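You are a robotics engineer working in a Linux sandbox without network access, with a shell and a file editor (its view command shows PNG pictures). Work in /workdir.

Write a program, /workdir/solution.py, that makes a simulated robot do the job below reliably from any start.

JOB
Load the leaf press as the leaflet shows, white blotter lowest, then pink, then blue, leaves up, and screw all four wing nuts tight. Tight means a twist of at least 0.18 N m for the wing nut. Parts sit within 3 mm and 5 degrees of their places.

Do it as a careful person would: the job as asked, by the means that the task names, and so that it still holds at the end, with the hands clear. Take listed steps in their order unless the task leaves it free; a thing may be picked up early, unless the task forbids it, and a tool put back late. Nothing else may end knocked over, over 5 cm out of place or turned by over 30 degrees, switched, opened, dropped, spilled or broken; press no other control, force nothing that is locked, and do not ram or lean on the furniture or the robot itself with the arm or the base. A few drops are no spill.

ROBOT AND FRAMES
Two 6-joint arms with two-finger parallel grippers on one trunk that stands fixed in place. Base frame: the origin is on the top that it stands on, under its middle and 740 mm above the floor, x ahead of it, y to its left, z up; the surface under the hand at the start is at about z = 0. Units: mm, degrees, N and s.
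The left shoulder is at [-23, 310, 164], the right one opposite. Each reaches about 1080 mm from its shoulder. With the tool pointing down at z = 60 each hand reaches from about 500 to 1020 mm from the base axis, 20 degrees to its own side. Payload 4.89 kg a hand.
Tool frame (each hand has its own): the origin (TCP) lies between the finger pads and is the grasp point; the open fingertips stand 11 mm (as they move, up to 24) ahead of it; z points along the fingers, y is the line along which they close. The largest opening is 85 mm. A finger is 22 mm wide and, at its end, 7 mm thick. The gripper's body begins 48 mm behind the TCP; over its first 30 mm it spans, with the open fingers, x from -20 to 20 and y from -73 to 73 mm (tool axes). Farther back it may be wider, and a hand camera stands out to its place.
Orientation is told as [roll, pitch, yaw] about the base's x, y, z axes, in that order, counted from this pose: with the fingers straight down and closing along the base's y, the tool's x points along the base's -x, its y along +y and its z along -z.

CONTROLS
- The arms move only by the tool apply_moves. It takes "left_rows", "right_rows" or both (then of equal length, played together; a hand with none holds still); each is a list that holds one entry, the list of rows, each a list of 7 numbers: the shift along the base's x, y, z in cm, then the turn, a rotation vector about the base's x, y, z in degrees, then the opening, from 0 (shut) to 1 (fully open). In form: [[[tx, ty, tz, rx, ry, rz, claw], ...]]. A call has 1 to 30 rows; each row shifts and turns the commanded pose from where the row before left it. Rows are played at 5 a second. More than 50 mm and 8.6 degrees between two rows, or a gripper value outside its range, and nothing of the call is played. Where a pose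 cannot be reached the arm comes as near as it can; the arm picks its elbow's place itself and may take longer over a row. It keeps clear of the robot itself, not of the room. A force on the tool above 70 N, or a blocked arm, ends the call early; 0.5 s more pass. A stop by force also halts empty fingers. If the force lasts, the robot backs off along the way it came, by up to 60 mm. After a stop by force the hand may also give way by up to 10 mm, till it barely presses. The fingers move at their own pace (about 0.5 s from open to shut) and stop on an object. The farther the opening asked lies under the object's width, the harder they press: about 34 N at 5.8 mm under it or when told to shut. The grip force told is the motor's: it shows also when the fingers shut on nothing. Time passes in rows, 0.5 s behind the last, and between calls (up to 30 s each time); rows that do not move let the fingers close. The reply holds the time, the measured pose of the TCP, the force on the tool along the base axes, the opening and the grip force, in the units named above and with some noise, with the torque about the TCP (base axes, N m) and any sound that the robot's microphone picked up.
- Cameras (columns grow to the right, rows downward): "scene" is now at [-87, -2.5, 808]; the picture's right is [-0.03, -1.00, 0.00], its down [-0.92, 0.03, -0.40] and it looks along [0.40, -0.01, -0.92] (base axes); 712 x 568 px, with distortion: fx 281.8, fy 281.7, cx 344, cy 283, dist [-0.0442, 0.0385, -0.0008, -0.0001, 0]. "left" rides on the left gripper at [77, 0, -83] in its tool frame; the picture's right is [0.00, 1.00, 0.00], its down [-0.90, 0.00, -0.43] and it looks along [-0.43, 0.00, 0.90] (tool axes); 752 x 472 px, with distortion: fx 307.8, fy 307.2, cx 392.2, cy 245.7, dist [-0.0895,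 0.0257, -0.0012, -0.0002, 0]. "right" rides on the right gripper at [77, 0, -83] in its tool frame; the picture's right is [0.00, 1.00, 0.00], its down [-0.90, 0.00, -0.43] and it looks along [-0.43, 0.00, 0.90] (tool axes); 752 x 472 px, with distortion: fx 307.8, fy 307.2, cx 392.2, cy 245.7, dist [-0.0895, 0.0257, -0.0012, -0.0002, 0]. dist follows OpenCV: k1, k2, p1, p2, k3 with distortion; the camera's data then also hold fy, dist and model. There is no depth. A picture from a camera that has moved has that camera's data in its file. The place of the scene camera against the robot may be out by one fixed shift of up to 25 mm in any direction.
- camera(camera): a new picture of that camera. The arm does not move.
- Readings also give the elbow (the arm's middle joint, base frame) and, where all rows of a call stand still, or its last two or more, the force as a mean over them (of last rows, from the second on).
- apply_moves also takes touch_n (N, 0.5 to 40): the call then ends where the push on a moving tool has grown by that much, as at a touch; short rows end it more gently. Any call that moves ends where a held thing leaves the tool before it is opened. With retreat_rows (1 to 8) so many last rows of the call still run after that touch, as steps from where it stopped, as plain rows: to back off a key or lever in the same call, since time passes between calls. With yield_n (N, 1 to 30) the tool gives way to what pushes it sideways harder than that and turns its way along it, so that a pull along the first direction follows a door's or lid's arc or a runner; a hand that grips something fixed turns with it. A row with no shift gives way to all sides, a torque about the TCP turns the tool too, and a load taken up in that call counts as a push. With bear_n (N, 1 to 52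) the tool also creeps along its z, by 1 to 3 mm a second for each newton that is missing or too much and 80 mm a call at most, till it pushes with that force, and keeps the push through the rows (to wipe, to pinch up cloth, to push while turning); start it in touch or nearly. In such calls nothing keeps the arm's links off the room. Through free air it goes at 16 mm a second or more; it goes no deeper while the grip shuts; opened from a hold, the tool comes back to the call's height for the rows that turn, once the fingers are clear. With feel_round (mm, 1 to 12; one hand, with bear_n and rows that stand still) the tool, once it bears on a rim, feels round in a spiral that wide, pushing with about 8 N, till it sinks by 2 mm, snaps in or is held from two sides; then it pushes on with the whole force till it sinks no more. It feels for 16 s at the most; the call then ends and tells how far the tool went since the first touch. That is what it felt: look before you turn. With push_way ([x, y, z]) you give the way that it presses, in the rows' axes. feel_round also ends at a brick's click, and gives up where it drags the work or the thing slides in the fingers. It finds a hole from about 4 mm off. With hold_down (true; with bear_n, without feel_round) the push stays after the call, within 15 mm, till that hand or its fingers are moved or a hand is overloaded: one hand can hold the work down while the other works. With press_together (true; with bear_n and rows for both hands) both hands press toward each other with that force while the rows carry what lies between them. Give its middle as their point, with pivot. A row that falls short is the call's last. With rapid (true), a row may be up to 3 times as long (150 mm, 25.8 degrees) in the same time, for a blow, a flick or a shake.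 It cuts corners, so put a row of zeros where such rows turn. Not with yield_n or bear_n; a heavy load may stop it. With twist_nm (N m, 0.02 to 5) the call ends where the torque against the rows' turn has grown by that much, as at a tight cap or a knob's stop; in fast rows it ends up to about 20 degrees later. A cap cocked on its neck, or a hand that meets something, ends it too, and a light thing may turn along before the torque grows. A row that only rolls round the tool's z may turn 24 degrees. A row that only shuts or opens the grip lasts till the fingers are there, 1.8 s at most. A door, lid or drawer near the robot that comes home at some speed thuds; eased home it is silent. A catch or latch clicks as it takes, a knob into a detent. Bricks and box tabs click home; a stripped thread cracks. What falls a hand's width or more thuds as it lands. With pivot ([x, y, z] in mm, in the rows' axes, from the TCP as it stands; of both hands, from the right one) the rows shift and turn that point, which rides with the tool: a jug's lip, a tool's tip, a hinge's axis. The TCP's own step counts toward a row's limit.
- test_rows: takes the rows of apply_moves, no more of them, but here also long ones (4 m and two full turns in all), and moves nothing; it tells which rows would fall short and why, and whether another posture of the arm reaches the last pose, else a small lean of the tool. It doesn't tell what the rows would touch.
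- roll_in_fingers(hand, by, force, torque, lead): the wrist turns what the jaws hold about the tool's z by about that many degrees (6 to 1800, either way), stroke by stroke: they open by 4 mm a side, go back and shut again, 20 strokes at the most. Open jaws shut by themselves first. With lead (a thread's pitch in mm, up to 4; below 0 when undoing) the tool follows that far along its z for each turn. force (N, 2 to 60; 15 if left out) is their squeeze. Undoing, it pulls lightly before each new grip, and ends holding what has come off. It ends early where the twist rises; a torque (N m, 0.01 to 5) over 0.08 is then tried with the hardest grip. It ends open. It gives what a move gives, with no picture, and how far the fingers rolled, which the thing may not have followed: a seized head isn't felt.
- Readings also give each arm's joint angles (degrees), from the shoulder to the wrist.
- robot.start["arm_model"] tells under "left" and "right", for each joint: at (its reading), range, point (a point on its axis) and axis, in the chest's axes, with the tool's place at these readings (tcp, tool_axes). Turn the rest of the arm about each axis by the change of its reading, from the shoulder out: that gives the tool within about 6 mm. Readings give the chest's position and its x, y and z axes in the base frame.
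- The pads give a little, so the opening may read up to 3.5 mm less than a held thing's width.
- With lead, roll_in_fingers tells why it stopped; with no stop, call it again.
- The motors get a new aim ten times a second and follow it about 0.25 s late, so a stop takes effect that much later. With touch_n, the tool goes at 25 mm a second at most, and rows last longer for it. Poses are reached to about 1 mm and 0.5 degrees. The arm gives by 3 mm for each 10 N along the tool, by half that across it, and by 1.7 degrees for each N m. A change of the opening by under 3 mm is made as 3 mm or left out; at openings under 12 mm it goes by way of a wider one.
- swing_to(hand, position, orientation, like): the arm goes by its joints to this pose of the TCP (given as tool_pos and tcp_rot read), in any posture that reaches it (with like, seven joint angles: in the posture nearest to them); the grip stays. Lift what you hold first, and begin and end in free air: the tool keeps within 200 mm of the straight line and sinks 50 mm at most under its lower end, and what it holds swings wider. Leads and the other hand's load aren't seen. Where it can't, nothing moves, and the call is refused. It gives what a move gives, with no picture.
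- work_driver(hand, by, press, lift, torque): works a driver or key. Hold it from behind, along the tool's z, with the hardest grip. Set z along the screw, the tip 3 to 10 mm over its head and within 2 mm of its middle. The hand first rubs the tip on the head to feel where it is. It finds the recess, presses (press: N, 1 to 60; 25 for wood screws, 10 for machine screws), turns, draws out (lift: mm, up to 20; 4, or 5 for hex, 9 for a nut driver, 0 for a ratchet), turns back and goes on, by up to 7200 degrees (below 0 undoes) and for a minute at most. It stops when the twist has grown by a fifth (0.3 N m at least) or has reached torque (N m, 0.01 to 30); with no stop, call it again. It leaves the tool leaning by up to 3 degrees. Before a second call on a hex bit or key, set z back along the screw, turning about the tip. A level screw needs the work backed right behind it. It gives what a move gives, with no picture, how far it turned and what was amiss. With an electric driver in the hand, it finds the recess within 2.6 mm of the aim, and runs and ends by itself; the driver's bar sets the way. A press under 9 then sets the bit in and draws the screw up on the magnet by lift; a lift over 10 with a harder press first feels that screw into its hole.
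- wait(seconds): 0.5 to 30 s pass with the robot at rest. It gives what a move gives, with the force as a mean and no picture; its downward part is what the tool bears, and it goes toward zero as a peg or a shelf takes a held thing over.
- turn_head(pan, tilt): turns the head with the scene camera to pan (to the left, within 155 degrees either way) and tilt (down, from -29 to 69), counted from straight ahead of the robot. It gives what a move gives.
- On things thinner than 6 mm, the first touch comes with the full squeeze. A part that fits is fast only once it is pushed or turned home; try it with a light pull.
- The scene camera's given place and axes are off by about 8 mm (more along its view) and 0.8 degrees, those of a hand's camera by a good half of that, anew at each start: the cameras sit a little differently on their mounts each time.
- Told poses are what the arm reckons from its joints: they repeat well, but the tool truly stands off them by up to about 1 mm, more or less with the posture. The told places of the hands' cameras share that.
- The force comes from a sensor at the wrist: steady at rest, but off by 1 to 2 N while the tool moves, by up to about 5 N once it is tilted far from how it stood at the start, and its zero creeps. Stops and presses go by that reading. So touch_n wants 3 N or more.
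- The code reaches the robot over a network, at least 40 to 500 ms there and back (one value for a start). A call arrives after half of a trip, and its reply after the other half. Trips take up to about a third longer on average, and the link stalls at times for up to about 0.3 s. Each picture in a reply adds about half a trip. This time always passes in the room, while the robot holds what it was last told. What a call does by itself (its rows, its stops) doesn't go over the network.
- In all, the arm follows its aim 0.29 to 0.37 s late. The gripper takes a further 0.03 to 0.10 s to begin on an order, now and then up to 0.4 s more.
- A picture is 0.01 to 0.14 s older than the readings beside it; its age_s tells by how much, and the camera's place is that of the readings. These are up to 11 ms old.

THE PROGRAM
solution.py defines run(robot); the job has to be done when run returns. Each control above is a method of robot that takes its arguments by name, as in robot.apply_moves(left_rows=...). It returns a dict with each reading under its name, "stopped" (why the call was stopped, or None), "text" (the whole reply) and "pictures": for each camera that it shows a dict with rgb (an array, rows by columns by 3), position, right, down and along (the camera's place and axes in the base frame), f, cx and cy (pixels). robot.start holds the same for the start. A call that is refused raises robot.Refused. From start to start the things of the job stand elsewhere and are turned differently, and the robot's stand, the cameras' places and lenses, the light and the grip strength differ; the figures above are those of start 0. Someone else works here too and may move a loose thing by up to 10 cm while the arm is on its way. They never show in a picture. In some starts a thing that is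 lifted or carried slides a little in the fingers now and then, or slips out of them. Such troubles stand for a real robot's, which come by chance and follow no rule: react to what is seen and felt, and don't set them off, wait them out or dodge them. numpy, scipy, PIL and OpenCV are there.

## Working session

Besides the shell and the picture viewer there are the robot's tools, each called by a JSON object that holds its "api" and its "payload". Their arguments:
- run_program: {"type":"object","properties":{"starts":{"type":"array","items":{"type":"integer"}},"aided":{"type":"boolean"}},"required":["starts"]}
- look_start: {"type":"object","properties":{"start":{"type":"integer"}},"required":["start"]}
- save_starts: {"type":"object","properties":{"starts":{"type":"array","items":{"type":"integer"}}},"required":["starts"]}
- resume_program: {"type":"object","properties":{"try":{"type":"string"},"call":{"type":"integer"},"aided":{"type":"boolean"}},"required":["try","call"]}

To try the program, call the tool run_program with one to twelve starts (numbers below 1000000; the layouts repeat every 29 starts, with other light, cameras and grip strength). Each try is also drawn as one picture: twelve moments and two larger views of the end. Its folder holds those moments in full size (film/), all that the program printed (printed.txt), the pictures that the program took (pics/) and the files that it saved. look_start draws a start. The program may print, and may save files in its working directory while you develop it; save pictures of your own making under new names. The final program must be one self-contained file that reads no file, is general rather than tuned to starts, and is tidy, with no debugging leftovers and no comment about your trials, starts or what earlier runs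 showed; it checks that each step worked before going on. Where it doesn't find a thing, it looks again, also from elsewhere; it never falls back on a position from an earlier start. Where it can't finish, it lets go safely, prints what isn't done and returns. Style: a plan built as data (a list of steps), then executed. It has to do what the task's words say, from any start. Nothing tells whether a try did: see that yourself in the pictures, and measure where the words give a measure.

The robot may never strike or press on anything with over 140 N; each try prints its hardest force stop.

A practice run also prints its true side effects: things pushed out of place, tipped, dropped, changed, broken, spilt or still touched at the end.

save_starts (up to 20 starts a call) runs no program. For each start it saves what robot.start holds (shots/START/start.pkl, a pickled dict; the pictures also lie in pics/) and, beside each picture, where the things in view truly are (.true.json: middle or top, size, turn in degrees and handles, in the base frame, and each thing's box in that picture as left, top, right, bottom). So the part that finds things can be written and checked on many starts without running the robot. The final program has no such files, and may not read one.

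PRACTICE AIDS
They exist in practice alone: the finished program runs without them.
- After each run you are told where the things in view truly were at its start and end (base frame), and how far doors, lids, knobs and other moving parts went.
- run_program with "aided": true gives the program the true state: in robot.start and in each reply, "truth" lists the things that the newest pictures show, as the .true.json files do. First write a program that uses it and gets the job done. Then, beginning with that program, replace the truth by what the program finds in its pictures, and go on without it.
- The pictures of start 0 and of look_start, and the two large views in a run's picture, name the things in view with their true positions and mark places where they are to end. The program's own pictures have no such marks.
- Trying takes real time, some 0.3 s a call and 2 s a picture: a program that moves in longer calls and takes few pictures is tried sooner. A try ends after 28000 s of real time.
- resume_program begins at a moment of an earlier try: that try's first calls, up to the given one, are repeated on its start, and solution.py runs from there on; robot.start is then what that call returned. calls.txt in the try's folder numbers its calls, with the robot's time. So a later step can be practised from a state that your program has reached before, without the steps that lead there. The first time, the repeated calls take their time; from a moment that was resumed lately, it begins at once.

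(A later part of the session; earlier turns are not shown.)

```bash
cd /workdir && cat src/40_vision.py
```

```text
# ------------------------------------------------------------------------------------ vision

EDGE_NOISE = 0.35       # pixels
FAINT_EDGE = 3.0        # grey levels in half a pixel


def finger_boxes(opening):
    """Tool-frame boxes (middle pose, size) of the fingers, their links and the palm, a little oversize."""
    tip, side = tip_reach(opening), opening / 2
    return [(shift(0, sign * (side + y), tip - back), size) for sign in (-1, 1) for y, back, size in (
        (3.7, 19, (24, 9.5, 40)), (10, 27, (18, 12, 42)), (17, 66, (42, 36, 52)))] + [(shift(z=-64), (42, 90, 34))]


def blocked(origin, points, boxes):
    """Which of the points are hidden from the origin behind one of the boxes."""
    rays = (points - origin).reshape(-1, 3).T
    hidden = np.zeros(rays.shape[1], bool)
    for middle, size in boxes:
        start, half = (origin - middle[:3, 3]) @ middle[:3, :3], np.array(size) / 2
        slowness = 1 / (middle[:3, :3].T @ rays + 1e-9)
        a, b = (-half - start)[:, None] * slowness, (half - start)[:, None] * slowness
        enter, leave = np.minimum(a, b).max(0), np.maximum(a, b).min(0)
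        hidden |= (enter < leave) & (enter < 1) & (leave > 0)
    return hidden.reshape(points.shape[:-1])


class Picture:
    """A picture with its camera's place.  A hand's picture also knows the tool's pose."""

    def __init__(self, shot, arm=None):
        self.rgb = np.float32(shot["rgb"])
        self.told = np.eye(4)
        self.told[:3] = np.stack([shot[key] for key in ("right", "down", "along", "position")], 1)
        self.focus = np.array([shot["f"], shot.get("fy", shot["f"])])
        self.centre = np.array([shot["cx"], shot["cy"]]) - 0.5
        self.lens = np.array(shot.get("dist", np.zeros(5)), float)
        self.arm = arm
        self.tool = None if arm is None else arm.pose.copy()
        self.screens = [] if arm is None else [(arm.pose @ m, size) for m, size in finger_boxes(arm.opening)]
        self.grey = self.table_colour()

    @property
    def pose(self):
        return self.told if self.arm is None else self.told @ self.arm.eye

    def behind(self, boxes):
        """The same picture, with what these boxes hide left out."""
        picture = copy.copy(self)
        picture.screens = self.screens + boxes
        return picture

    def aim(self):
        """The point of the table in the picture's middle."""
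        return self.pose[:3, 3] - self.pose[:3, 2] * self.pose[2, 3] / self.pose[2, 2]

    def raised(self, pose, height):
        """A pose moved along its line of sight till it is that much higher."""
        ray = self.pose[:3, 3] - pose[:3, 3]
        return shift(*ray * height / ray[2]) @ pose

    def project(self, points, pose=None):
        pose = self.pose if pose is None else pose
        local = (points - pose[:3, 3]) @ pose[:3, :3]
        depth = np.maximum(local[..., 2], 1.0)
        x, y = local[..., 0] / depth, local[..., 1] / depth
        k1, k2, p1, p2, _ = self.lens
        square = np.minimum(x * x + y * y, 4.0)
        radial = 1 + square * (k1 + k2 * square)
        return self.centre + self.focus * np.stack([x * radial + 2 * p1 * x * y + p2 * (square + 2 * x * x),
                                                    y * radial + p1 * (square + 2 * y * y) + 2 * p2 * x * y], -1)

    def shows(self, points):
        pixels = self.project(points)
        inside = ((pixels > 5) & (pixels < np.array(self.rgb.shape[1::-1]) - 6)).all(-1)
        return inside & ~blocked(self.pose[:3, 3], points, self.screens)

    def colours(self, pixels):
        pixels = np.float32(pixels)
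        return cv2.remap(self.rgb, pixels[..., 0], pixels[..., 1], cv2.INTER_LINEAR, borderMode=cv2.BORDER_REPLICATE)

    @staticmethod
    def raw_tint(colours):
        red, green, blue = np.moveaxis(np.log(np.maximum(colours, 0) + 4), -1, 0)
        return np.stack([red - green, blue - green, green], -1)

    def tint(self, colours):
        return self.raw_tint(colours) - self.grey

    def table_colour(self):
        """The tint of the bare table, which shows the camera's colour cast and exposure."""
        points = plane_grid((270, 0), (280, 800), 8.0, 0.0)
        tints = self.raw_tint(self.colours(self.project(points)))[self.shows(points)]
        known = getattr(self.arm, "grey", None)
        grey = np.array([-0.07, -0.11, np.log(120)]) if known is None else known.copy()
        for reach in (0.12, 0.08, 0.06, 0.05) if known is None else (0.05,):
            near = tints[(np.linalg.norm(tints[:, :2] - grey[:2], axis=1) < reach) & (tints[:, 2] > np.log(45))]
            if len(near) > 60:
                grey[2] = np.percentile(near[:, 2], 60)
                grey[:2] = np.median(near[:, :2], 0) if known is None else grey[:2]
        return grey

    def plan_view(self, colour, points):
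        """How much each point of a grid has a colour, and whether it can be seen."""
        seen = self.shows(points)
        return np.float32(colour.likeness(self.tint(self.colours(self.project(points)))) * seen), np.float32(seen)


def plane_grid(middle, reach, step, z):
    """Level points, with x along the columns and y along the rows."""
    x, y = (m + step * np.arange(-int(r / step), int(r / step) + 1) for m, r in zip(middle, np.broadcast_to(reach, 2)))
    return np.stack([*np.meshgrid(x, y), np.full((len(y), len(x)), float(z))], -1)


# -- searching by colour and shape

def stencil(kind, pose, eye, z, cells):
    """Masks of a part and of its surroundings, as a view from the eye casts them on the level z."""
    step, half, band = np.linalg.norm(kind.size) / cells, int(0.7 * cells), cells // 18
    body = np.zeros((2 * half + 1,) * 2, np.uint8)
    middle = (pose @ kind.middle)[:2, 3]
    for piece in kind.pieces:
        points = apply(pose, piece[piece[:, 2] == kind.size[2]] if len(kind.edges) else piece)
        cast = eye + (points - eye) * ((z - eye[2]) / (points[:, 2:] - eye[2]))
        hull = cv2.convexHull(np.int32(((cast[:, :2] - middle) / step + half) * 16 + 0.5))
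        cv2.fillConvexPoly(body, hull, 1, shift=4)
    kernel = np.ones((2 * band + 1,) * 2, np.uint8)
    around = cv2.dilate(body, kernel) - body
    if min(kind.size[:2]) > 40:
        body -= cv2.erode(body, kernel)         # leaves cover a blotter's middle
    return np.float32(body / body.sum()), np.float32(around / around.sum())


def match(picture, kind, attitude, place, yaws, cells, slack):
    """The best (score, yaw, place) of a part near a place, on a grid of so many cells to its length."""
    step = np.linalg.norm(kind.size) / cells
    like, seen = picture.plan_view(kind.colour, plane_grid(place[:2], (int(0.7 * cells) + slack + 0.5) * step,
                                                           step, place[2]))
    trials = []
    for yaw in yaws:
        masks = stencil(kind, flat(place[0], place[1], 0, yaw) @ attitude, picture.pose[:3, 3], place[2], cells)
        body, around = (cv2.matchTemplate(like, mask, cv2.TM_CCORR) for mask in masks)
        if not seen.all():
            body /= np.maximum(cv2.matchTemplate(seen, masks[0], cv2.TM_CCORR), 0.7)
            around /= np.maximum(cv2.matchTemplate(seen, masks[1], cv2.TM_CCORR), 0.3)
        _, score, _, at = cv2.minMaxLoc(body - 0.7 * around)
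        trials.append((score, yaw, place + np.array([at[0] - slack, at[1] - slack, 0]) * step))
    return max(trials, key=lambda trial: trial[0])


def peaks_of(scores, grid, spacing, least, most):
    """The highest peaks (score, point) of scores on a grid, before the leaflet."""
    peaks = np.argwhere((scores == ndimage.maximum_filter(scores, int(spacing) | 1)) & (scores > least)
                        & (grid[..., 0] < LEAFLET_FOOT - 10))
    return sorted(((scores[tuple(at)], grid[tuple(at)]) for at in peaks), key=lambda peak: -peak[0])[:most]


def spot_washers(picture, middle, reach, support):
    """Washers have the table's colour, so they are found by their two round edges."""
    step = 0.9
    grid = plane_grid(middle[:2], reach, step, support + WASHER.size[2])
    light = cv2.GaussianBlur(np.log(picture.colours(picture.project(grid)).mean(-1) + 20), (0, 0), 0.7)
    slope = cv2.Sobel(light, cv2.CV_32F, 1, 0) + 1j * cv2.Sobel(light, cv2.CV_32F, 0, 1)
    direction = slope ** 2 / (np.abs(slope) ** 2 + 0.15 ** 2) * picture.shows(grid)
    offsets = plane_grid((0, 0), 12, step, 0) @ (1, 1j, 0)
    rings = [np.exp(-(np.abs(offsets) - radius) ** 2 / 0.8) for radius in (9.0, 3.25)]
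    radial = np.exp(2j * np.angle(offsets)) * (0.7 * rings[0] / rings[0].sum() + 0.3 * rings[1] / rings[1].sum())
    scores = sum(cv2.filter2D(np.float32(part(direction)), -1, np.float32(part(radial))) for part in (np.real, np.imag))
    return [(score, shift(x, y, support)) for score, (x, y, _) in peaks_of(scores, grid, 20, 0.3, 10)]


def spot(picture, kind, middle, reach, rest, support):
    """Rough poses (score, pose) of parts of one kind in a picture, within reach of a place."""
    if kind is WASHER:
        return spot_washers(picture, middle, reach, support)
    attitude, period = kind.rests[rest]
    attitude = shift(z=support) @ attitude
    kind = kind.look(attitude)
    z = apply(attitude, kind.edges[:1, :3] if len(kind.edges) else kind.points())[:, 2].mean()
    width = min(max(kind.size[1], 10), 60)
    step = max(width / 10, 1.5)
    grid = plane_grid(middle[:2], reach, step, z)
    blurred = cv2.GaussianBlur(picture.plan_view(kind.colour, grid)[0], (0, 0), 0.35 * width / step)
    blurred -= 0.7 * cv2.GaussianBlur(blurred, (0, 0), 0.9 * width / step)
    found = []
    for _, place in peaks_of(blurred, grid, 1.2 * width / step, 0.09, 10 if period else 30):
        score, yaw, place = match(picture, kind, attitude, place, range(0, period or 1, 12), 36, 15)
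        if score > 0.2:
            yaws = yaw + np.arange(-6, 7, 2) if period else [0]
            score, yaw, place = match(picture, kind, attitude, place, yaws, 72, 5)
        if score > 0.25:
            found.append((score, flat(place[0], place[1], 0, yaw) @ attitude))
    return apart(kind, found)


def spot_askew(pictures, kind, middle, known):
    """Rough poses of a large part that may lean on anything, by a random search for its colour in several pictures.

    known: the corners of other things of that colour.
    """
    samples = np.array(rim(*kind.size[:2], kind.size[2] / 2, 12))
    points = np.concatenate([samples[:, :3] + out * samples[:, 3:6] for out in (-4, 4 + kind.size[2] / 2)])
    weights = np.repeat((1, -0.7), len(samples)) / len(samples) / len(pictures)
    likes = [np.float32(kind.colour.likeness(picture.tint(picture.rgb))) for picture in pictures]
    for (picture, like), outline in itertools.product(zip(pictures, likes), known):
        if picture.shows(outline).any():
            cv2.fillConvexPoly(like, cv2.convexHull(np.int32(picture.project(outline))), 0.1)
    chance = np.random.default_rng(0)
    for _ in range(4):
        states = chance.uniform(-1, 1, (3000, 6)) * (110, 110, 35, 90, 35, 90) + (*middle[:2], 35, 0, 0, 0)
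        for spread in np.geomspace(0.25, 0.01, 14):
            axes = Rotation.from_euler("xyz", states[:, 3:], degrees=True).as_matrix()
            places = points @ axes.transpose(0, 2, 1) + states[:, None, :3]
            scores = 0.02 * np.minimum(places[:, :len(samples), 2].min(1), 0)
            for picture, like in zip(pictures, likes):
                blurred = cv2.GaussianBlur(like, (0, 0), 0.5 + 20 * spread)
                scores += cv2.remap(blurred, np.float32(picture.project(places)), None, cv2.INTER_LINEAR) @ weights
            best = states[np.argsort(-scores)[:30]]
            states = np.vstack([best, chance.normal(best.repeat(15, 0), spread * np.array([60, 60, 60, 90, 50, 50]))])
        if scores.max() > 0.25:
            x, y, z, roll, tip, yaw = best[0]
            yield flat(x, y, z, yaw) @ turn(Y * tip) @ turn(X * roll)


def apart(kind, found):
    """The best of scored poses (score, pose, ...) that do not stand for one and the same part."""
    kept = []
    for entry in sorted(found, key=lambda entry: -entry[0]):
        if not any(overlap(kind, entry[1], kind, other[1]) for other in kept):
            kept.append(entry)
    return kept


def overlap(kind, pose, other_kind, other_pose):
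    """Whether, seen from above, a part's middle lies so near another part that both cannot be there."""
    middle, other = pose @ kind.middle, other_pose @ other_kind.middle
    point = np.append(middle[:2, 3], other[2, 3])
    return box_distance(point, [(other, other_kind.size)]) < min(max(min(kind.size[:2]) / 2 - 1, 6), 12)


# -- fitting a part to the edges in pictures

def expected_edges(picture, kind, pose):
    """Part-frame points on edges that the picture should show, their normals in it, and their flags."""
    if len(kind.edges):
        return drawn_edges(picture, kind.edges, pose, kind.wall)
    outline = outline_edges(picture, kind, pose)
    if len(kind.marks) and unit(picture.pose[:3, 3] - pose[:3, 3]) @ pose[:3, 2] > 0.65:
        return [np.concatenate(pair) for pair in zip(outline, drawn_edges(picture, kind.marks, pose))]
    return outline


def drawn_edges(picture, samples, pose, wall=0.0):
    points, outward = samples[:, :3], samples[:, 3:6]
    facing = (outward * (apply(inverse(pose), picture.pose[:3, 3]) - points)).sum(1) > 0
    points = points - np.outer(facing, wall * Z)
    pixels, beside, outside = (picture.project(apply(pose, points + 0.1 * step))
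                               for step in (0, np.cross(Z, outward), outward))
    normals = unit(beside - pixels)[:, ::-1] * (1, -1)
    return points, normals * np.sign(((outside - pixels) * normals).sum(1))[:, None], samples[:, 6]


def outline_edges(picture, kind, pose):
    hulls, samples = [], []
    for owner, piece in enumerate(kind.pieces):
        pixels = picture.project(apply(pose, piece))
        order = cv2.convexHull(np.float32(pixels), returnPoints=False)[:, 0]
        a, b = pixels[order], pixels[np.roll(order, -1)]
        normals = unit(b - a)[:, ::-1] * (1, -1)
        hulls.append((a, normals))
        ends = np.concatenate([[0], np.cumsum(np.linalg.norm(b - a, axis=1))])
        places = np.linspace(0, ends[-1], max(16, int(ends[-1] / 2.2)), endpoint=False)
        side = np.searchsorted(ends, places, "right") - 1
        share = ((places - ends[side]) / np.diff(ends)[side])[:, None]
        points = piece[order[side]] * (1 - share) + piece[np.roll(order, -1)[side]] * share
        samples.append(np.column_stack([points, normals[side], np.full(len(side), owner)]))
    samples = np.concatenate(samples)
    pixels = picture.project(apply(pose, samples[:, :3]))
    free = samples[:, 2] > (kind.sunk + 4 if kind.open_below else -1)
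    for owner, (a, normals) in enumerate(hulls):
        free &= (samples[:, 5] == owner) | (((pixels[:, None] - a) * normals).sum(-1).max(1) > 0.7)
    return samples[free, :3], samples[free, 3:5], np.full(free.sum(), 2)


@dataclass
class Sighting:
    """Where points of a part were found in a picture, each across its edge."""
    picture: Picture
    points: np.ndarray
    pixels: np.ndarray
    normals: np.ndarray
    coloured: np.ndarray
    weights: np.ndarray     # faint edges count less
    sought: int
    total: int

    def misses(self, pose, camera=None):
        return ((self.picture.project(apply(pose, self.points), camera) - self.pixels) * self.normals).sum(1)


def sight(picture, kind, pose, reach):
    """Search across each expected edge, up to so many pixels away, for the real one."""
    points, normals, flags = expected_edges(picture, kind, pose)
    total = len(points)
    usable = picture.shows(apply(pose, points)) & ((flags > 0) | (reach < 3))
    points, normals, flags = points[usable], normals[usable], flags[usable]
    pixels = picture.project(apply(pose, points))
    if len(points) == 0:
        return Sighting(picture, points, pixels, normals, flags, flags, 0, total)
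    offsets = np.arange(-reach - 2.5, reach + 2.6, 0.5)
    line = pixels[:, None] + offsets[:, None] * normals[:, None]
    sideways = (normals[:, ::-1] * (1, -1))[:, None]
    profile = sum(picture.colours(line + k * sideways) for k in (-0.8, 0, 0.8)) / 3
    light = (profile @ (0.3, 0.59, 0.11))[..., None]
    slope = np.linalg.norm(ndimage.gaussian_filter1d(light + 0.6 * (profile - light), 1.3, axis=1, order=1), axis=-1)
    like = kind.colour.likeness(picture.tint(profile))
    before, here, after = slope[:, 3:-5], slope[:, 4:-4], slope[:, 5:-3]
    inner, outer, offsets = like[:, :-8], like[:, 8:], offsets[4:-4]
    contrast = here / (light[:, 4:-4, 0] + 25)
    score = (np.sqrt(np.minimum(contrast, 0.25)) * np.exp(-0.5 * (offsets / (0.8 * reach)) ** 2)
             * np.where(flags[:, None] > 0, 0.25 + inner, 1)
             * (1 - np.where(flags[:, None] > 1, 0.8, 0.3 * flags[:, None]) * outer))
    score *= (here >= before) & (here > after) & (contrast > 0.012)
    at = np.arange(len(points)), score.argmax(1)
    between_steps = 0.25 * (before - after)[at] / np.minimum((before - 2 * here + after)[at], -1e-6)
    found = score[at] > 0
    pixels = pixels + (offsets[at[1]] + between_steps)[:, None] * normals
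    columns = points, pixels, normals, np.where(flags > 0, inner[at], 1), here[at] / np.hypot(here[at], FAINT_EDGE)
    return Sighting(picture, *(column[found] for column in columns), len(points), total)


def robust_solve(misses, step, spread, scale, rounds=3):
    """Gauss-Newton on a step that makes the misses small; spread is its prior, scale a tolerable miss."""
    for _ in range(rounds):
        now = misses(step)
        slopes = np.stack([misses(step + 0.01 * axis) - now for axis in np.eye(len(step))], 1) / 0.01
        weights = 1 / (1 + (now / scale) ** 2) ** 2 / max(scale, 2 * EDGE_NOISE) ** 2
        prior = np.diag(1 / np.square(spread))
        step = step - np.linalg.solve((slopes.T * weights) @ slopes + prior, (slopes.T * weights) @ now + prior @ step)
    return step


@dataclass
class Fit:
    pose: np.ndarray
    quality: float          # the share of the sought edges that lie where they should
    shown: float            # the share of the part's edges that could be sought
    colour: float           # how far the part has its kind's colour along them
    sightings: list
    step: np.ndarray        # from the pose with which it began

    def trust(self, shown=0.7):
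        return self.quality * min(1, self.shown / shown) * min(1, self.colour / 0.55)


def fit(pictures, kind, pose, spread, axes=None, reaches=(6, 4, 2.5, 2), guess=(0, 0, 0, 0, 0, 0)):
    """Refine a part's pose.

    spread: how far it may be off, along and about axes at the part's middle.  guess: where the search begins.
    """
    frame = (np.eye(4) if axes is None else axes).copy()
    frame[:3, 3] = (pose @ kind.middle)[:3, 3]
    local = inverse(frame) @ pose
    step = np.array(guess, float)
    pose = frame @ nudge(step) @ local
    for reach in reaches:
        sightings = [sight(picture, kind, pose, reach) for picture in pictures]

        def misses(trial):
            moved = frame @ nudge(trial) @ local
            return np.concatenate([s.misses(moved) * s.weights for s in sightings])
        step = robust_solve(misses, step, spread, max(reach / 3, 0.7))
        pose = frame @ nudge(step) @ local
    close = [np.abs(s.misses(pose)) < 0.9 for s in sightings]
    return Fit(pose, min(c.sum() / max(s.sought, 1) for c, s in zip(close, sightings)),
               max(s.sought / max(s.total, 1) for s in sightings),
               min(s.coloured[c].mean() if c.any() else 0 for c, s in zip(close, sightings)), sightings, step)


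def detect(picture, kind, middle, reach, levels=()):
    """Fits (trust, pose, fit) of the parts of one kind that a picture shows near a place."""
    found = []
    for rest, support in kind.lodgings(levels):
        for score, pose in spot(picture, kind, middle, reach, rest, support):
            wobble = kind.wobble
            result = fit([picture], kind.look(pose), pose, (4, 4, 5, wobble, wobble, 6))
            found.append((result.trust() * min(1, score / 0.35), result.pose, result))
    return sorted((entry for entry in found if entry[0] > 0.3), key=lambda entry: -entry[0])
```

```bash
cd /workdir && cat src/55_planner.py
```

```text
# ------------------------------------------------------------------------ choosing the grasps

LEANS = (0, 10, -10, 18, -18, 25, -25, 32, -32, 40, -40, 50, -50, 58, -58)
RELEASE_OPENING = 8.0   # by which the fingers open to let go
CLEAR_OF_WINGS = 43.0   # the opening with which the fingers pass round a nut


@dataclass
class Hold:
    """One hand's way of taking a part from where it lies."""
    arm: Arm
    grip: Grip
    spin: float
    lean: float
    tool: np.ndarray = None     # the tool's pose in the part's frame, as it takes the part
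    carrying: np.ndarray = None     # and once the fingers have closed
    width: float = 0.0
    grounded: bool = False      # the fingertips have to go right down to the floor
    cost: float = 0.0
    room: float = None          # what the arm's lack of room adds to the cost, once that is known

    @property
    def opening(self):
        return self.width + self.grip.spare


@dataclass
class Move:
    """Taking a part to a seat in the press or, on its way there, to a clear spot."""
    hold: Hold
    target: np.ndarray          # the part's pose; a seat's is in the press's frame
    stops: int                  # how often it is yet to be set down on the table, this time included


def centred(pose, grip):
    """A part's pose in the tool once the fingers have closed on it: in their middle, and square to them."""
    axis, point = pose[:3, :3] @ grip.axis, apply(pose, grip.point)
    if grip.level and not grip.axis[2]:
        axis = pose[:3, 2]
        aligned = axis if grip.slants[0] else unit(axis * (1, 0, 1))
    else:
        aligned = unit(axis * (0, 1, 0))
    spin = unit(np.cross(axis, aligned)) * np.degrees(np.arccos(min(axis @ aligned, 1)))
    return shift(*point * (1, 0, 1)) @ turn(spin) @ shift(*-point) @ pose


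def leaning_cost(pose):
    lean = 180 - tilt_of(pose)
    return np.inf if lean > 63 else 0.4 * lean + lean ** 2 / 100


class Planner:
    def __init__(self, rig, bench):
        self.rig, self.bench = rig, bench
        self.refused = []       # tool poses that an arm turned out not to manage
        self.chance = np.random.default_rng(0)

    def room_cost(self, arm, poses, opening, boxes, guard=GUARD):
        """How awkward it is to lower a hand to each of these poses; infinite if it cannot be done."""
        if any(other is arm and max(np.divide(gap(pose, poses[0]), (25, 14))) < 1 for other, pose in self.refused):
            return np.inf
        joints = []
        for pose in poses:
            for raised in (pose, shift(z=25) @ pose, shift(z=25) @ self.rig.lifted(arm, pose, opening)):
                joints.append(arm.solve(raised))
                if joints[-1] is None:
                    return np.inf
        joints = np.array(joints)
        if np.abs(np.diff(joints[:, 5])).max() > 180:
            return np.inf
        own, free, radii = arm.clearance(joints, opening, None, boxes, guard=guard)
        spare = (free - 0.15 * (radii - 3.8)).min(0)
        if own.min() < 0 or spare.min() < -0.1:
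            return np.inf
        own = min(own.min(), self.rig.best_parking(arm, joints, opening, guard)[1])
        if own < 0:
            return np.inf
        return (2 * max(0, 50 - guard - own) + 0.4 * max(0, 10 - spare[radii > 7].min()) ** 2
                + max(0, 35 - joints[:, 2].min()) + max(0, np.abs(joints[:, 5]).max() - 150))

    def shaped(self, part, hold, boxes, lenience=0.0):
        """The hold worked out for where the part lies, or None if the fingers cannot get at it so."""
        grip, point = hold.grip, apply(part.pose, hold.grip.point)
        if part.kind.round or hold.spin == 0:
            closing = (part.pose @ turn(Z * hold.spin))[:3, :3] @ grip.axis
        else:
            closing = -part.pose[:3, :3] @ grip.axis
        slant, width = abs(closing[2]), grip.width
        if not grip.slants[0] <= slant <= grip.slants[1] or grip.axis[2] and point[2] < part.middle()[2] - 3:
            return None
        if grip.level:
            closing = unit(closing * (1, 1, 0))
            point = point - slant * width / 2 * Z * (not part.kind.round and not grip.axis[2])
            width = width * np.sqrt(1 - slant ** 2) + part.kind.size[2] * slant if grip.slants[0] else width
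        down = unit(closing[2] * closing - Z)
        pose = np.eye(4)
        pose[:3, :3] = np.stack([np.cross(closing, down), closing, down], 1) @ turn(Y * hold.lean)[:3, :3]
        sine, cosine = abs(np.sin(np.radians(hold.lean))), np.cos(np.radians(hold.lean))
        tips = np.concatenate([fingertips(width + more) for more in np.linspace(0, grip.spare, 3)])
        dip = grip.dip
        for _ in range(3):
            inset = np.clip(0.55 * dip / sine, 0, FINGER_WIDTH / 2) if sine else FINGER_WIDTH / 2
            inset = 0.6 if grip.corners and dip < 4 else inset
            depth = (dip - inset * sine) / cosine
            on_pad = np.sign(pose[2, 0]) * (inset - FINGER_WIDTH / 2) * X + (tip_reach(width) - depth) * Z
            pose[:3, 3] = point - pose[:3, :3] @ on_pad
            points = apply(pose, tips)
            too_low = (self.bench.floor(points, boxes) + 0.5 - points[:, 2]).max()
            if too_low < 0.05:
                break
            dip -= too_low
        if too_low > 0.3 or depth < grip.least - lenience or grip.corners and dip < 4 and not 12 < abs(hold.lean) < 45:
            return None
        cost = (grip.cost + 8 * (grip.dip - dip) + leaning_cost(pose) + abs(hold.lean) * part.kind.size[0] / 80
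                + 60 * slant + 12 * (hold.arm.parking is not None))
        return replace(hold, tool=inverse(part.pose) @ pose, carrying=inverse(centred(inverse(pose) @ part.pose, grip)),
                       width=width, cost=cost, room=None, grounded=dip < 3)

    def holds(self, part, boxes, leans=LEANS):
        """Every way in which fingers can take a part."""
        spins = np.arange(0, 360, 30) + self.chance.uniform(0, 30) * part.strayed if part.kind.round else (0, 180)
        found = [self.shaped(part, Hold(*choice), boxes)
                 for choice in itertools.product(self.rig.arms, part.kind.grips, spins, leans)]
        return list(filter(None, found))

    def room_to_take(self, part, hold, boxes):
        if hold.room is None:
            hold.room = self.room_cost(hold.arm, [part.pose @ hold.tool], hold.opening, boxes)
        return hold.room

    def release(self, width, pose, boxes):
        """How far over its place a part has to be let go, so that the fingertips stay clear."""
        points = apply(pose, np.concatenate([fingertips(width), fingertips(width + RELEASE_OPENING)]))
        return max(0.0, (self.bench.floor(points, boxes) + 0.3 - points[:, 2]).max())

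    def placing_cost(self, kind, hold, target, stops, boxes):
        pose = target @ hold.carrying
        drop = self.release(hold.width, pose, boxes)
        if drop > max(kind.drop, 3.5 * bool(stops)) or kind is NUT and not stops and tilt_of(pose) < 164:
            return np.inf
        return 3 * drop + self.room_cost(hold.arm, [shift(z=drop) @ pose], hold.width + RELEASE_OPENING, boxes, SAFE_GUARD)

    def best_move(self, part, holds, targets, stops, boxes):
        """The cheapest pair of a hold and a target; the targets differ only in their yaw."""
        best, least = None, np.inf
        frame = np.eye(4) if stops else self.bench.press.pose
        holds = [hold for hold in holds if stops or not hold.grip.rough]
        costs = [hold.cost + leaning_cost(targets[0] @ hold.carrying) for hold in holds]
        for fixed, hold in sorted(zip(costs, holds), key=lambda entry: entry[0]):
            for target in targets:
                if fixed >= least - 5 or fixed + self.room_to_take(part, hold, boxes) >= least - 5:
                    break
                cost = fixed + hold.room + self.placing_cost(part.kind, hold, frame @ target, stops, boxes)
                if cost < least:
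                    best, least = Move(hold, target, stops), cost
        return best

    def next_move(self, part, seats, most=2, holds=None, boxes=None):
        """The move to one of the seats or else the first move of a way there, with at most so many stops."""
        kind = part.kind
        boxes = boxes or self.bench.boxes(part)
        holds = holds or self.holds(part, boxes, LEANS[:1] if kind is NUT and not most else LEANS)
        holds = [hold for hold in holds if part.strayed or not hold.grip.rough]
        move = self.best_move(part, holds, seats, 0, boxes)
        if move or not most:
            return move
        near = (part.middle() + self.bench.press.middle()) / 2
        spots = self.bench.clear_spots(kind, near, part)
        for stops in range(1, most + 1):
            for attitude, spot in itertools.product(kind.stagings(part.pose)[:stops], spots):
                targets = [pose @ attitude for pose in spot]
                for _ in range(3):
                    move = targets and self.best_move(part, holds, targets, stops, boxes)
                    if not move:
                        break
                    if self.next_move(Part(kind, kind.settled(move.target)), seats, stops - 1, boxes=boxes):
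                        return move
                    targets = [target for target in targets if gap(target, move.target)[1] > 45]
        return None

    def clear_ways(self, part, boxes):
        """Level shifts along which a part can slide freely, with its pose after each; the most room at the end first."""
        bench, points = self.bench, apply(part.pose, part.kind.bearings())
        limits = np.maximum(bench.floor(points, boxes), points[:, 2].min()) + 2
        lying = flat(*part.pose[:3, 3], yaw_of(part.pose)) if part.kind.large else part.pose
        upright = [(shift(z=-middle[2, 3]) @ middle, size) for middle, size in boxes]
        upright += [(np.eye(4), (170, 170, 1))] + [(shift(*arm.root[:2]), (230, 230, 1)) for arm in self.rig.arms]
        least = min(box_distance(points * (1, 1, 0), upright).min(), 10)
        found = []
        for heading, whim in zip(circle(10.0, 0, 16), self.chance.normal(0, 4, 16)):
            for way in itertools.takewhile(lambda way: np.all(bench.floor(points + way, boxes) < limits),
                                           np.outer(range(1, 13), heading)):
                ends = apply(shift(*way) @ lying, part.kind.bearings())
                floor = bench.floor(ends, boxes)
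                room, length = min(box_distance(ends * (1, 1, 0), upright).min(), 60), np.linalg.norm(way)
                if length > 25 and room >= least and 60 < ends[:, 0].min() and ends[:, 0].max() < LEAFLET_FOOT - 30:
                    pose = shift(*way[:2], (floor - ends[:, 2]).max()) @ lying
                    found.append((room - 2 * np.ptp(floor) - 0.1 * length + whim, way, pose))
        return [entry[1:] for entry in sorted(found, key=lambda entry: -entry[0])]

    def drags(self, part, way):
        """Poses (cost, pose) of shut fingers that stand on a part, and the shift that takes it along a way."""
        if part.kind.large:
            tops = apply(part.pose, np.outer((0, 0.25, -0.25), X) * part.kind.size + part.kind.size[2] * Z)
        else:
            top = np.append(part.middle()[:2], apply(part.pose, part.kind.points())[:, 2].max())
            tops = [top, *(top + circle(5.0, 0, 6))]
        return [(abs(lean) + 20 * bool(rank),
                 shift(*top) @ pointing(yaw_of(part.pose) + yaw, lean) @ shift(z=-tip_reach(0)))
                for (rank, top), yaw, lean in itertools.product(enumerate(tops), range(0, 360, 45), (0, 15, -15))], way

    def shoves(self, part, way):
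        """Poses (cost, pose) of shut fingers that stand behind a part, and the shift that takes it along a way."""
        ahead, middle = unit(way), part.middle()
        behind = ((middle - apply(part.pose, part.kind.points())) @ ahead).max() + FINGER_THICKNESS + 4
        track = np.linspace(middle - (behind + FINGER_THICKNESS) * ahead, middle + way, 30)
        start = (middle - behind * ahead) * (1, 1, 0) + (self.bench.floor(track, []).max() + 1.5) * Z
        starts = []
        for side, lean in itertools.product((90, -90), LEANS[:1] + LEANS[3:]):
            pose = pointing(np.degrees(np.arctan2(ahead[1], ahead[0])) + side, lean)
            corner = np.array([-np.sign(pose[2, 0].round(3)) * FINGER_WIDTH / 2, 0, tip_reach(0)])
            starts.append((abs(lean), shift(*start) @ pose @ shift(*-corner)))
        return starts, way + (behind - 10) * ahead

    def freeing(self, part, seats, strokes):
        """For a part that no fingers get round: a hand, its pose, and the shift by which it frees the part."""
        boxes, known, tried, fallback = self.bench.boxes(part), {}, Counter(), None

        def cost(arm, pose):
            key = arm.name, pose.round(1).tobytes()
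            if key not in known:
                known[key] = self.room_cost(arm, [shift(z=3) @ pose], 0, boxes)
            return known[key]
        for way, end in self.clear_ways(part, boxes):
            heading = tuple(unit(way).round(2))
            tried[heading] += 1
            if tried[heading] not in (1, 4):
                continue
            starts, way = strokes(part, way)
            ranked = sorted(((more + cost(arm, pose), arm, pose) for more, pose in starts for arm in self.rig.arms),
                            key=lambda entry: entry[0])
            clear = ((arm, pose, way) for total, arm, pose in ranked[:8] if total < np.inf and self.room_cost(
                arm, [shift(z=3) @ step for step in straight(pose, shift(*way) @ pose, 20)], 0, boxes) < np.inf)
            stroke = next(clear, None)
            if stroke and self.next_move(Part(part.kind, end), seats, 1, boxes=boxes):
                return stroke
            fallback = fallback or stroke
        return fallback

    def stroke(self, nut, most):
        """The hand, its pose over the flats of the wings, and the angle for the next stroke at a nut on its stud."""
        x, y, z = nut.pose[:3, 3]
        height = max(z + BOSS_TOP, STUD_TOP) + 2 + tip_reach(WING_THICKNESS)
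        starts = [self.bench.press.pose @ shift(x, y, height) @ pointing(yaw_of(nut.pose) + more) for more in (90, 270)]
        boxes = self.bench.boxes(nut)
        arms = sorted(self.rig.arms, key=lambda arm: arm.parking is not None)
        for guard, angle, arm in itertools.product((SAFE_GUARD, GUARD), (most, most * 2 / 3, most / 3), arms):
            costs = [self.room_cost(arm, [start, *rolled(start, angle, 30)], CLEAR_OF_WINGS, boxes, guard)
                     for start in starts]
            if min(costs) < np.inf:
                return arm, starts[np.argmin(costs)], angle
        self.refused.clear()
        raise Trouble("no hand has room to turn the wing nut")
```

```bash
cd /workdir && cat src/60_looking.py
```

```text
# ----------------------------------------------------------------------------------- looking

CAMERA_PLACE = np.array([77.0, 0.0, -83.0])
SIGHT_LINE = unit(np.array([-0.33, 0.0, 0.94]))     # passes the picture's middle on the side away from the fingers
SWEEPS = (([(130, 110), (350, 40), (340, 320), (330, 620), (170, 640)], 320),
          ([(80, 250), (230, 130), (420, 170), (260, 300), (420, 440), (230, 480), (380, 720), (100, 620)], 250),
          ([(120, 60), (300, 60), (180, 260), (440, 320), (260, 520), (400, 600), (160, 740)], 280))
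FALSE_LEVELS = (-10.0, 10.0)    # where the table may seem to be to a camera whose true place is not yet known
SURE = 0.7              # the trust in a fit from which on it is taken for the part


def viewpoints(rig, arm, target, distance, sway, leans=(20, 5, 35, -12)):
    """Tool poses, the handiest first, from which a hand's camera has a free view of a point that is so far aside."""
    other = rig.other(arm).capsules(rig.other(arm).joints)
    screens = [np.concatenate([a, b]) for a, b in zip(other, map(np.array, zip(*MAST)))]
    found = []
    for (rank, lean), yaw in itertools.product(enumerate(leans), range(0, 360, 20)):
        pose = pointing(yaw, lean)
        pose[:3, 3] = target - pose[:3, :3] @ (CAMERA_PLACE + distance * SIGHT_LINE + sway * Y)
        pose = rig.lifted(arm, pose, FULL_OPENING)
        joints = arm.solve(pose)
        if joints is None or arm.clearance(joints, FULL_OPENING, other)[0][0] < 25:
            continue
        ray = np.linspace(target, apply(pose, CAMERA_PLACE), 12)
        if (segment_distance(ray, *screens[:2]) - screens[2]).min() > -5:
            found.append((60 * rank + np.abs(joints - arm.joints) @ (1, 1, 1, 1, 1, 0.5), pose))
    return [pose for _, pose in sorted(found, key=lambda entry: entry[0])]


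def face_up(kind, pose):
    """A large part's pose, turned over about its length if it points down; the two look alike."""
    return pose @ kind.middle @ turn(X * 180) @ inverse(kind.middle) if kind.large and pose[2, 2] < 0 else pose


class Scout:
    """Finds and measures things with the hands' cameras."""

    def __init__(self, rig, bench):
        self.rig, self.bench = rig, bench
        self.sweeps = itertools.cycle(SWEEPS)

    def snap(self, arm):
        return Picture(self.rig.robot.camera(camera=arm.name)["pictures"][arm.name], arm)

    def views(self, arm, target, distance, count=1, sway=0.0):
        """Pictures of a point from up to so many sides, which differ as much as they can."""
        other = self.rig.other(arm)
        if arm.held or np.linalg.norm(target - arm.root) > 1100:
            return
        self.rig.park(other, other.parking or PARK_PANS[0])
        poses, taken = viewpoints(self.rig, arm, target, distance, sway), []
        for _ in range(min(count + 4, len(poses))):
            pose = max(poses, key=lambda pose: min([gap(pose, earlier)[1] for earlier in taken], default=0))
            poses = [other for other in poses if other is not pose]
            with suppress(OutOfReach):
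                self.rig.travel(arm, pose, FULL_OPENING)
                taken.append(pose)
                yield self.snap(arm)
            if len(taken) == count:
                return

    def aside(self, arm, pose, part, opening, offsets):
        """A picture of a part from one side of a pose, taken at travelling height; None if there is no room."""
        across = unit(pose[:3, 1] * (1, 1, 0))
        other = self.rig.other(arm)
        self.rig.make_room(arm, [pose], opening)
        places = []
        for (back, side), sign in itertools.product(offsets, (1, -1)):
            place = shift(*(back * np.cross(across, Z) + sign * side * across)) @ pose
            place = self.rig.lifted(arm, place, opening, arm.load())
            points, joints = apply(inverse(place), part.outline()), arm.solve(place)
            if (joints is not None and unit((points.mean(0) - CAMERA_PLACE) * (1, 0, 1)) @ SIGHT_LINE > 0.88
                    and blocked(CAMERA_PLACE, points, finger_boxes(opening)).mean() < (0.5 if part.kind.large else 0.1)):
                room = arm.clearance(joints, opening, other.capsules(other.joints), load=arm.load())[0][0]
                detour = gap(arm.pose, place)[0] / 80 if arm.held else 0
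                places += [(len(places) // 2 - min(room, 55) / 15 + detour, place)] if room > 5 else []
        for _, place in sorted(places, key=lambda entry: entry[0]):
            with suppress(OutOfReach):
                self.rig.cross(arm, place, opening, 2)
                return self.snap(arm)
        return None

    # -- the table as a whole

    def sweep(self, targets, distance):
        """Pictures of the whole table; each hand takes its own half."""
        pictures = []
        for arm in sorted(self.rig.arms, key=lambda arm: arm.parking is not None):
            side = np.sign(arm.root[1])
            taken = [picture for x, y in targets for picture in self.views(arm, np.array([x, side * y, 10.0]), distance)]
            if arm.grey is None and taken:
                arm.grey = np.median([picture.grey for picture in taken[:3]], 0)
            for picture in taken:
                picture.grey = picture.table_colour()
            pictures += taken
        return pictures

    def take_stock(self, pictures, wanted):
        """Enter the parts as they are laid out, the large ones first."""
        bench = self.bench
        for kind in sorted(wanted, key=lambda kind: -np.prod(kind.size)):
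            found = [entry for picture in pictures for entry in self.candidates(picture, kind, picture.aim(), 280, False)]
            for trust, pose, result in apart(kind, found)[:wanted[kind]]:
                hover = bench.hover(Part(kind, pose))
                part = Part(kind, result.sightings[0].picture.raised(pose, -hover * (abs(hover) < 8)))
                log('candidate', kind.name, round(trust, 2), desc(kind, part.pose)) if trust < .8 else 0
                if trust > 0.45:
                    bench.loose.append(part)
                    bench.stands += part.stands()

    def candidates(self, picture, kind, place, reach, strayed):
        """Parts of a kind (trust, pose, fit) that a picture shows near a place and that are not yet known."""
        found = detect(picture, kind, place, reach, self.bench.levels(place, reach) if strayed else ())
        return [entry for entry in found if self.bench.admits(Part(kind, entry[1], strayed=strayed))]

    def looks_round(self, place):
        """Pictures of the table round a place, from ever more sides."""
        arms = sorted(self.rig.arms, key=lambda arm: np.linalg.norm(arm.pose[:3, 3] - place))
        for (distance, count), arm in itertools.product(((270, 3), (215, 3)), arms):
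            for picture in self.views(arm, place, distance, count):
                self.bench.chart(picture)
                yield picture

    def agreed(self, kind, place, pictures, guesses):
        """The stray part near a place, at one of the guessed poses or askew, on which two pictures agree."""
        bench = self.bench
        if kind.large:
            known = [other.outline() for other in bench.loose + bench.stack() if other.kind.colour is kind.colour]
            guesses = itertools.chain(guesses, spot_askew(pictures, kind, place, known))
        best, most = None, 0.6 if kind.large else SURE
        for guess in guesses:
            result = self.refit(Part(kind, guess), pictures)
            part = Part(kind, face_up(kind, result.pose), strayed=True)
            if result.trust() > most and bench.admits(part):
                best, most = part, result.trust()
            if most > 0.92:
                break
        log('candidate', kind.name, round(most, 2), best and desc(kind, best.pose))
        return best

    def search_round(self, kind, place, most=None):
        """Look round a place, at most so often, for a part that has strayed; tells whether it was found."""
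        seen = []
        for picture in itertools.islice(self.looks_round(place), most):
            guesses = []
            for _, pose, _ in self.candidates(picture, kind, place, 170, True):
                guesses += [pose] if all(max(gap(pose, other)) > 5 for other in guesses) else []
            for earlier, more in seen[:-3:-1]:
                if part := self.agreed(kind, place, [picture, earlier], guesses[:12] + more[:12]):
                    self.bench.loose.append(part)
                    return True
            seen.append((picture, guesses))
        return False

    def search(self, kind, place):
        """Look for a part of a kind that is missing: round a place, if one is given, then everywhere."""
        if place is None or not self.search_round(kind, place):
            found = [entry for picture in self.sweep(*next(self.sweeps))
                     for entry in self.candidates(picture, kind, picture.aim(), 280, True)]
            any(self.search_round(kind, Part(kind, pose).middle(), 3) for _, pose, _ in apart(kind, found)[:3])

    def find_press(self, pictures):
        found = apart(BASE, [entry for picture in pictures
                             for entry in detect(picture, BASE, picture.aim(), 280, FALSE_LEVELS)])
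        if not found or found[0][0] < 0.5:
            raise Trouble("the press base was not found")
        self.bench.press = Part(BASE, found[0][1])

    def find_press_again(self):
        """Look for the press, with what is built on it, round the place where it was."""
        press, before = self.bench.press, self.bench.press.pose
        for picture in self.looks_round(press.middle()):
            for _, pose in [*spot(picture, BASE, press.middle(), 200, 0, before[2, 3])[:3], (0, before)]:
                press.pose = nearest_half_turn(pose, before)
                if self.measure_press([picture]):
                    return
                press.pose = before
        raise Trouble("the press was not found again")

    # -- the cameras' true places

    def sight_press(self, arm):
        """Sightings of the bare press base from several sides."""
        sightings = []
        for picture in itertools.chain(*(self.views(arm, self.bench.press.middle(), 215, 3, sway) for sway in (90, -90))):
            found = detect(picture, BASE, self.bench.press.middle(), 150, FALSE_LEVELS)
            if found and found[0][0] > SURE:
                sightings.append(sight(picture, BASE, nearest_half_turn(found[0][1], self.bench.press.pose), 2))
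        if len(sightings) < 4:
            raise Trouble(f"the {arm.name} camera did not see enough of the press base")
        return sightings

    def calibrate(self, arm, sightings, height, doubt):
        """Solve for the camera's true place and for the press, whose top is at about that height."""
        x, y, _ = self.bench.press.pose[:3, 3]
        level = flat(x, y, height - BASE_TOP, yaw_of(self.bench.press.pose))

        def misses(step):
            return np.concatenate([s.misses(level @ nudge(step[6:]), s.picture.told @ nudge(step[:6]))
                                   for s in sightings])
        step = np.zeros(12)
        for scale in (60, 10, 2, 0.7):
            step = robust_solve(misses, step, (6, 6, 8, 1, 1, 1, 50, 50, doubt, 0.1, 0.1, 20), scale)
        if np.mean(np.abs(misses(step)) < 0.9) < 0.8:
            raise Trouble(f"the {arm.name} camera's views of the press base do not agree")
        arm.eye = nudge(step[:6])
        self.bench.press.pose = level @ nudge(step[6:])

    # -- single things

    def measure_press(self, pictures, load=None):
        """Refresh the press's pose; tells whether the pictures show it where it was."""
        boxes = [part.box(1.5) for part in self.bench.stack() + [part for part in self.bench.loose if part.strayed]]
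        pictures = [picture.behind(boxes + ([load.moved(picture.tool).box(2.5)] if load else []))
                    for picture in pictures]
        result = fit(pictures, BASE, self.bench.press.pose, (3, 3, 0.7, 0.1, 0.1, 2))
        log('press', desc(BASE, result.pose), 'q %.2f s %.2f c %.2f' % (result.quality, result.shown, result.colour))
        if result.trust(0.15) > SURE:
            x, y, z = result.pose[:3, 3]
            self.bench.press.pose = flat(x, y, z, yaw_of(result.pose))
        return result.trust(0.15) > SURE

    def refit(self, part, pictures):
        """The best fit of a loose part at about its known pose; if the pictures allow it, at rest on its support."""
        kind, first = part.kind, pictures[0]

        def attempt(pose, doubt):
            wobble = max(kind.wobble, min(tilt_of(pose), 20) / 2 * kind.large)
            spread = 3, 3, doubt, wobble, wobble, 4
            return fit(pictures, kind.look(pose), pose, spread, reaches=(10, 6, 4, 2.5, 2))
        heights, leeway = ((0,), 8) if len(pictures) == 1 else ((0, 5, -5), 2.5)
        free = max((attempt(first.raised(pose, height), 3) for pose in kind.variants(part.pose) for height in heights),
                   key=Fit.trust)
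        hover = self.bench.hover(Part(kind, free.pose))
        resting = attempt(first.raised(free.pose, -hover), 0.3)
        log('  refit', 'free %.2f hover %.1f rest %.2f' % (free.trust(), hover, resting.trust()))
        return resting if abs(hover) < leeway and resting.trust() > free.trust() - 0.12 else free

    def measure_nut(self, nut, picture, weight):
        """Refresh the turn and, with that weight, the height of a nut on its stud; tells whether it is there."""
        press = self.bench.press.pose
        best = max((fit([picture], NUT, press @ shift(z=higher) @ nut.pose @ turn(Z * yaw), (0.4, 0.4, 2, 1, 1, 8),
                        reaches=(8, 5, 3, 2)) for yaw in range(0, 180, 20) for higher in (0, 3)), key=Fit.trust)
        pose = inverse(press) @ best.pose
        log('nut', nut.pose[2, 3].round(1), pose[:3, 3], 'yaw %.0f tilt %.0f t %.2f' % (wrap(yaw_of(pose) - yaw_of(nut.pose), 180), tilt_of(pose), best.trust()))
        if best.trust() > 0.5:
            nut.pose = flat(*nut.pose[:2, 3], nut.pose[2, 3] + weight * (pose[2, 3] - nut.pose[2, 3]), yaw_of(pose))
        return best.trust() > 0.5

    def measure_held(self, arm, picture, refine=True):
        """Refresh the pose of what the hand holds; tells whether it has slid or turned in the fingers.

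        The camera lies in the plane in which a part can slide, so it tells little about the way along its view.
        """
        part, tool = arm.held, picture.tool
        level = flat(0, 0, 0, np.degrees(np.arctan2(-tool[0, 1], tool[1, 1])))
        looks = [part.kind] + [replace(WASHER, wall=1.6)] * (part.kind is WASHER)
        cock, sway, twist = part.kind.play

        def merit(result):
            return (result.quality * min(1, result.shown / 0.25)
                    - 0.004 * np.abs(result.step[[0, 1, 2, 4]]).sum())

        def attempt(axes, spread, slide=0, tip=0):
            guess = [*axes[:3, :3].T @ tool[:3, 2] * slide, 0, tip, 0]
            return max((fit([picture], look, tool @ part.pose, spread, axes, (7, 4, 2.5, 2), guess) for look in looks),
                       key=merit)
        steady = attempt(level, (1.5, 1, 0.1, cock, sway, twist))
        slid = max((attempt(tool, (0.7, 1, 8, cock, sway, twist), slide) for slide in (0, 5, -5, 10)), key=merit)
        moved = (np.linalg.norm(slid.step[:3]) > 2 and merit(slid) > merit(steady) + (0.1 if abs(steady.step[0]) < 1.6 else -0.1))
        best = slid if moved else steady
        if merit(best) < 0.6:
            turned = max((attempt(level, (3, 1, 5, cock, 20, twist), *guess) for guess in itertools.product(
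                (0, 4, -3), (4, -4, 9, -9, 16, -16, 25, -25))), key=merit)
            best, moved = (turned, True) if merit(turned) > merit(best) + 0.25 else (best, moved)
        log('held', 'MOVED' * int(moved), steady.step, '%.2f' % merit(steady), slid.step, '%.2f' % merit(slid), *([best.step, merit(best)] if best is not slid and best is not steady else []))
        if merit(best) > part.kind.least_fit and (moved or refine):
            part.pose, part.sighted = inverse(tool) @ best.pose, merit(best) > 0.8
        return moved and merit(best) > part.kind.least_fit
```

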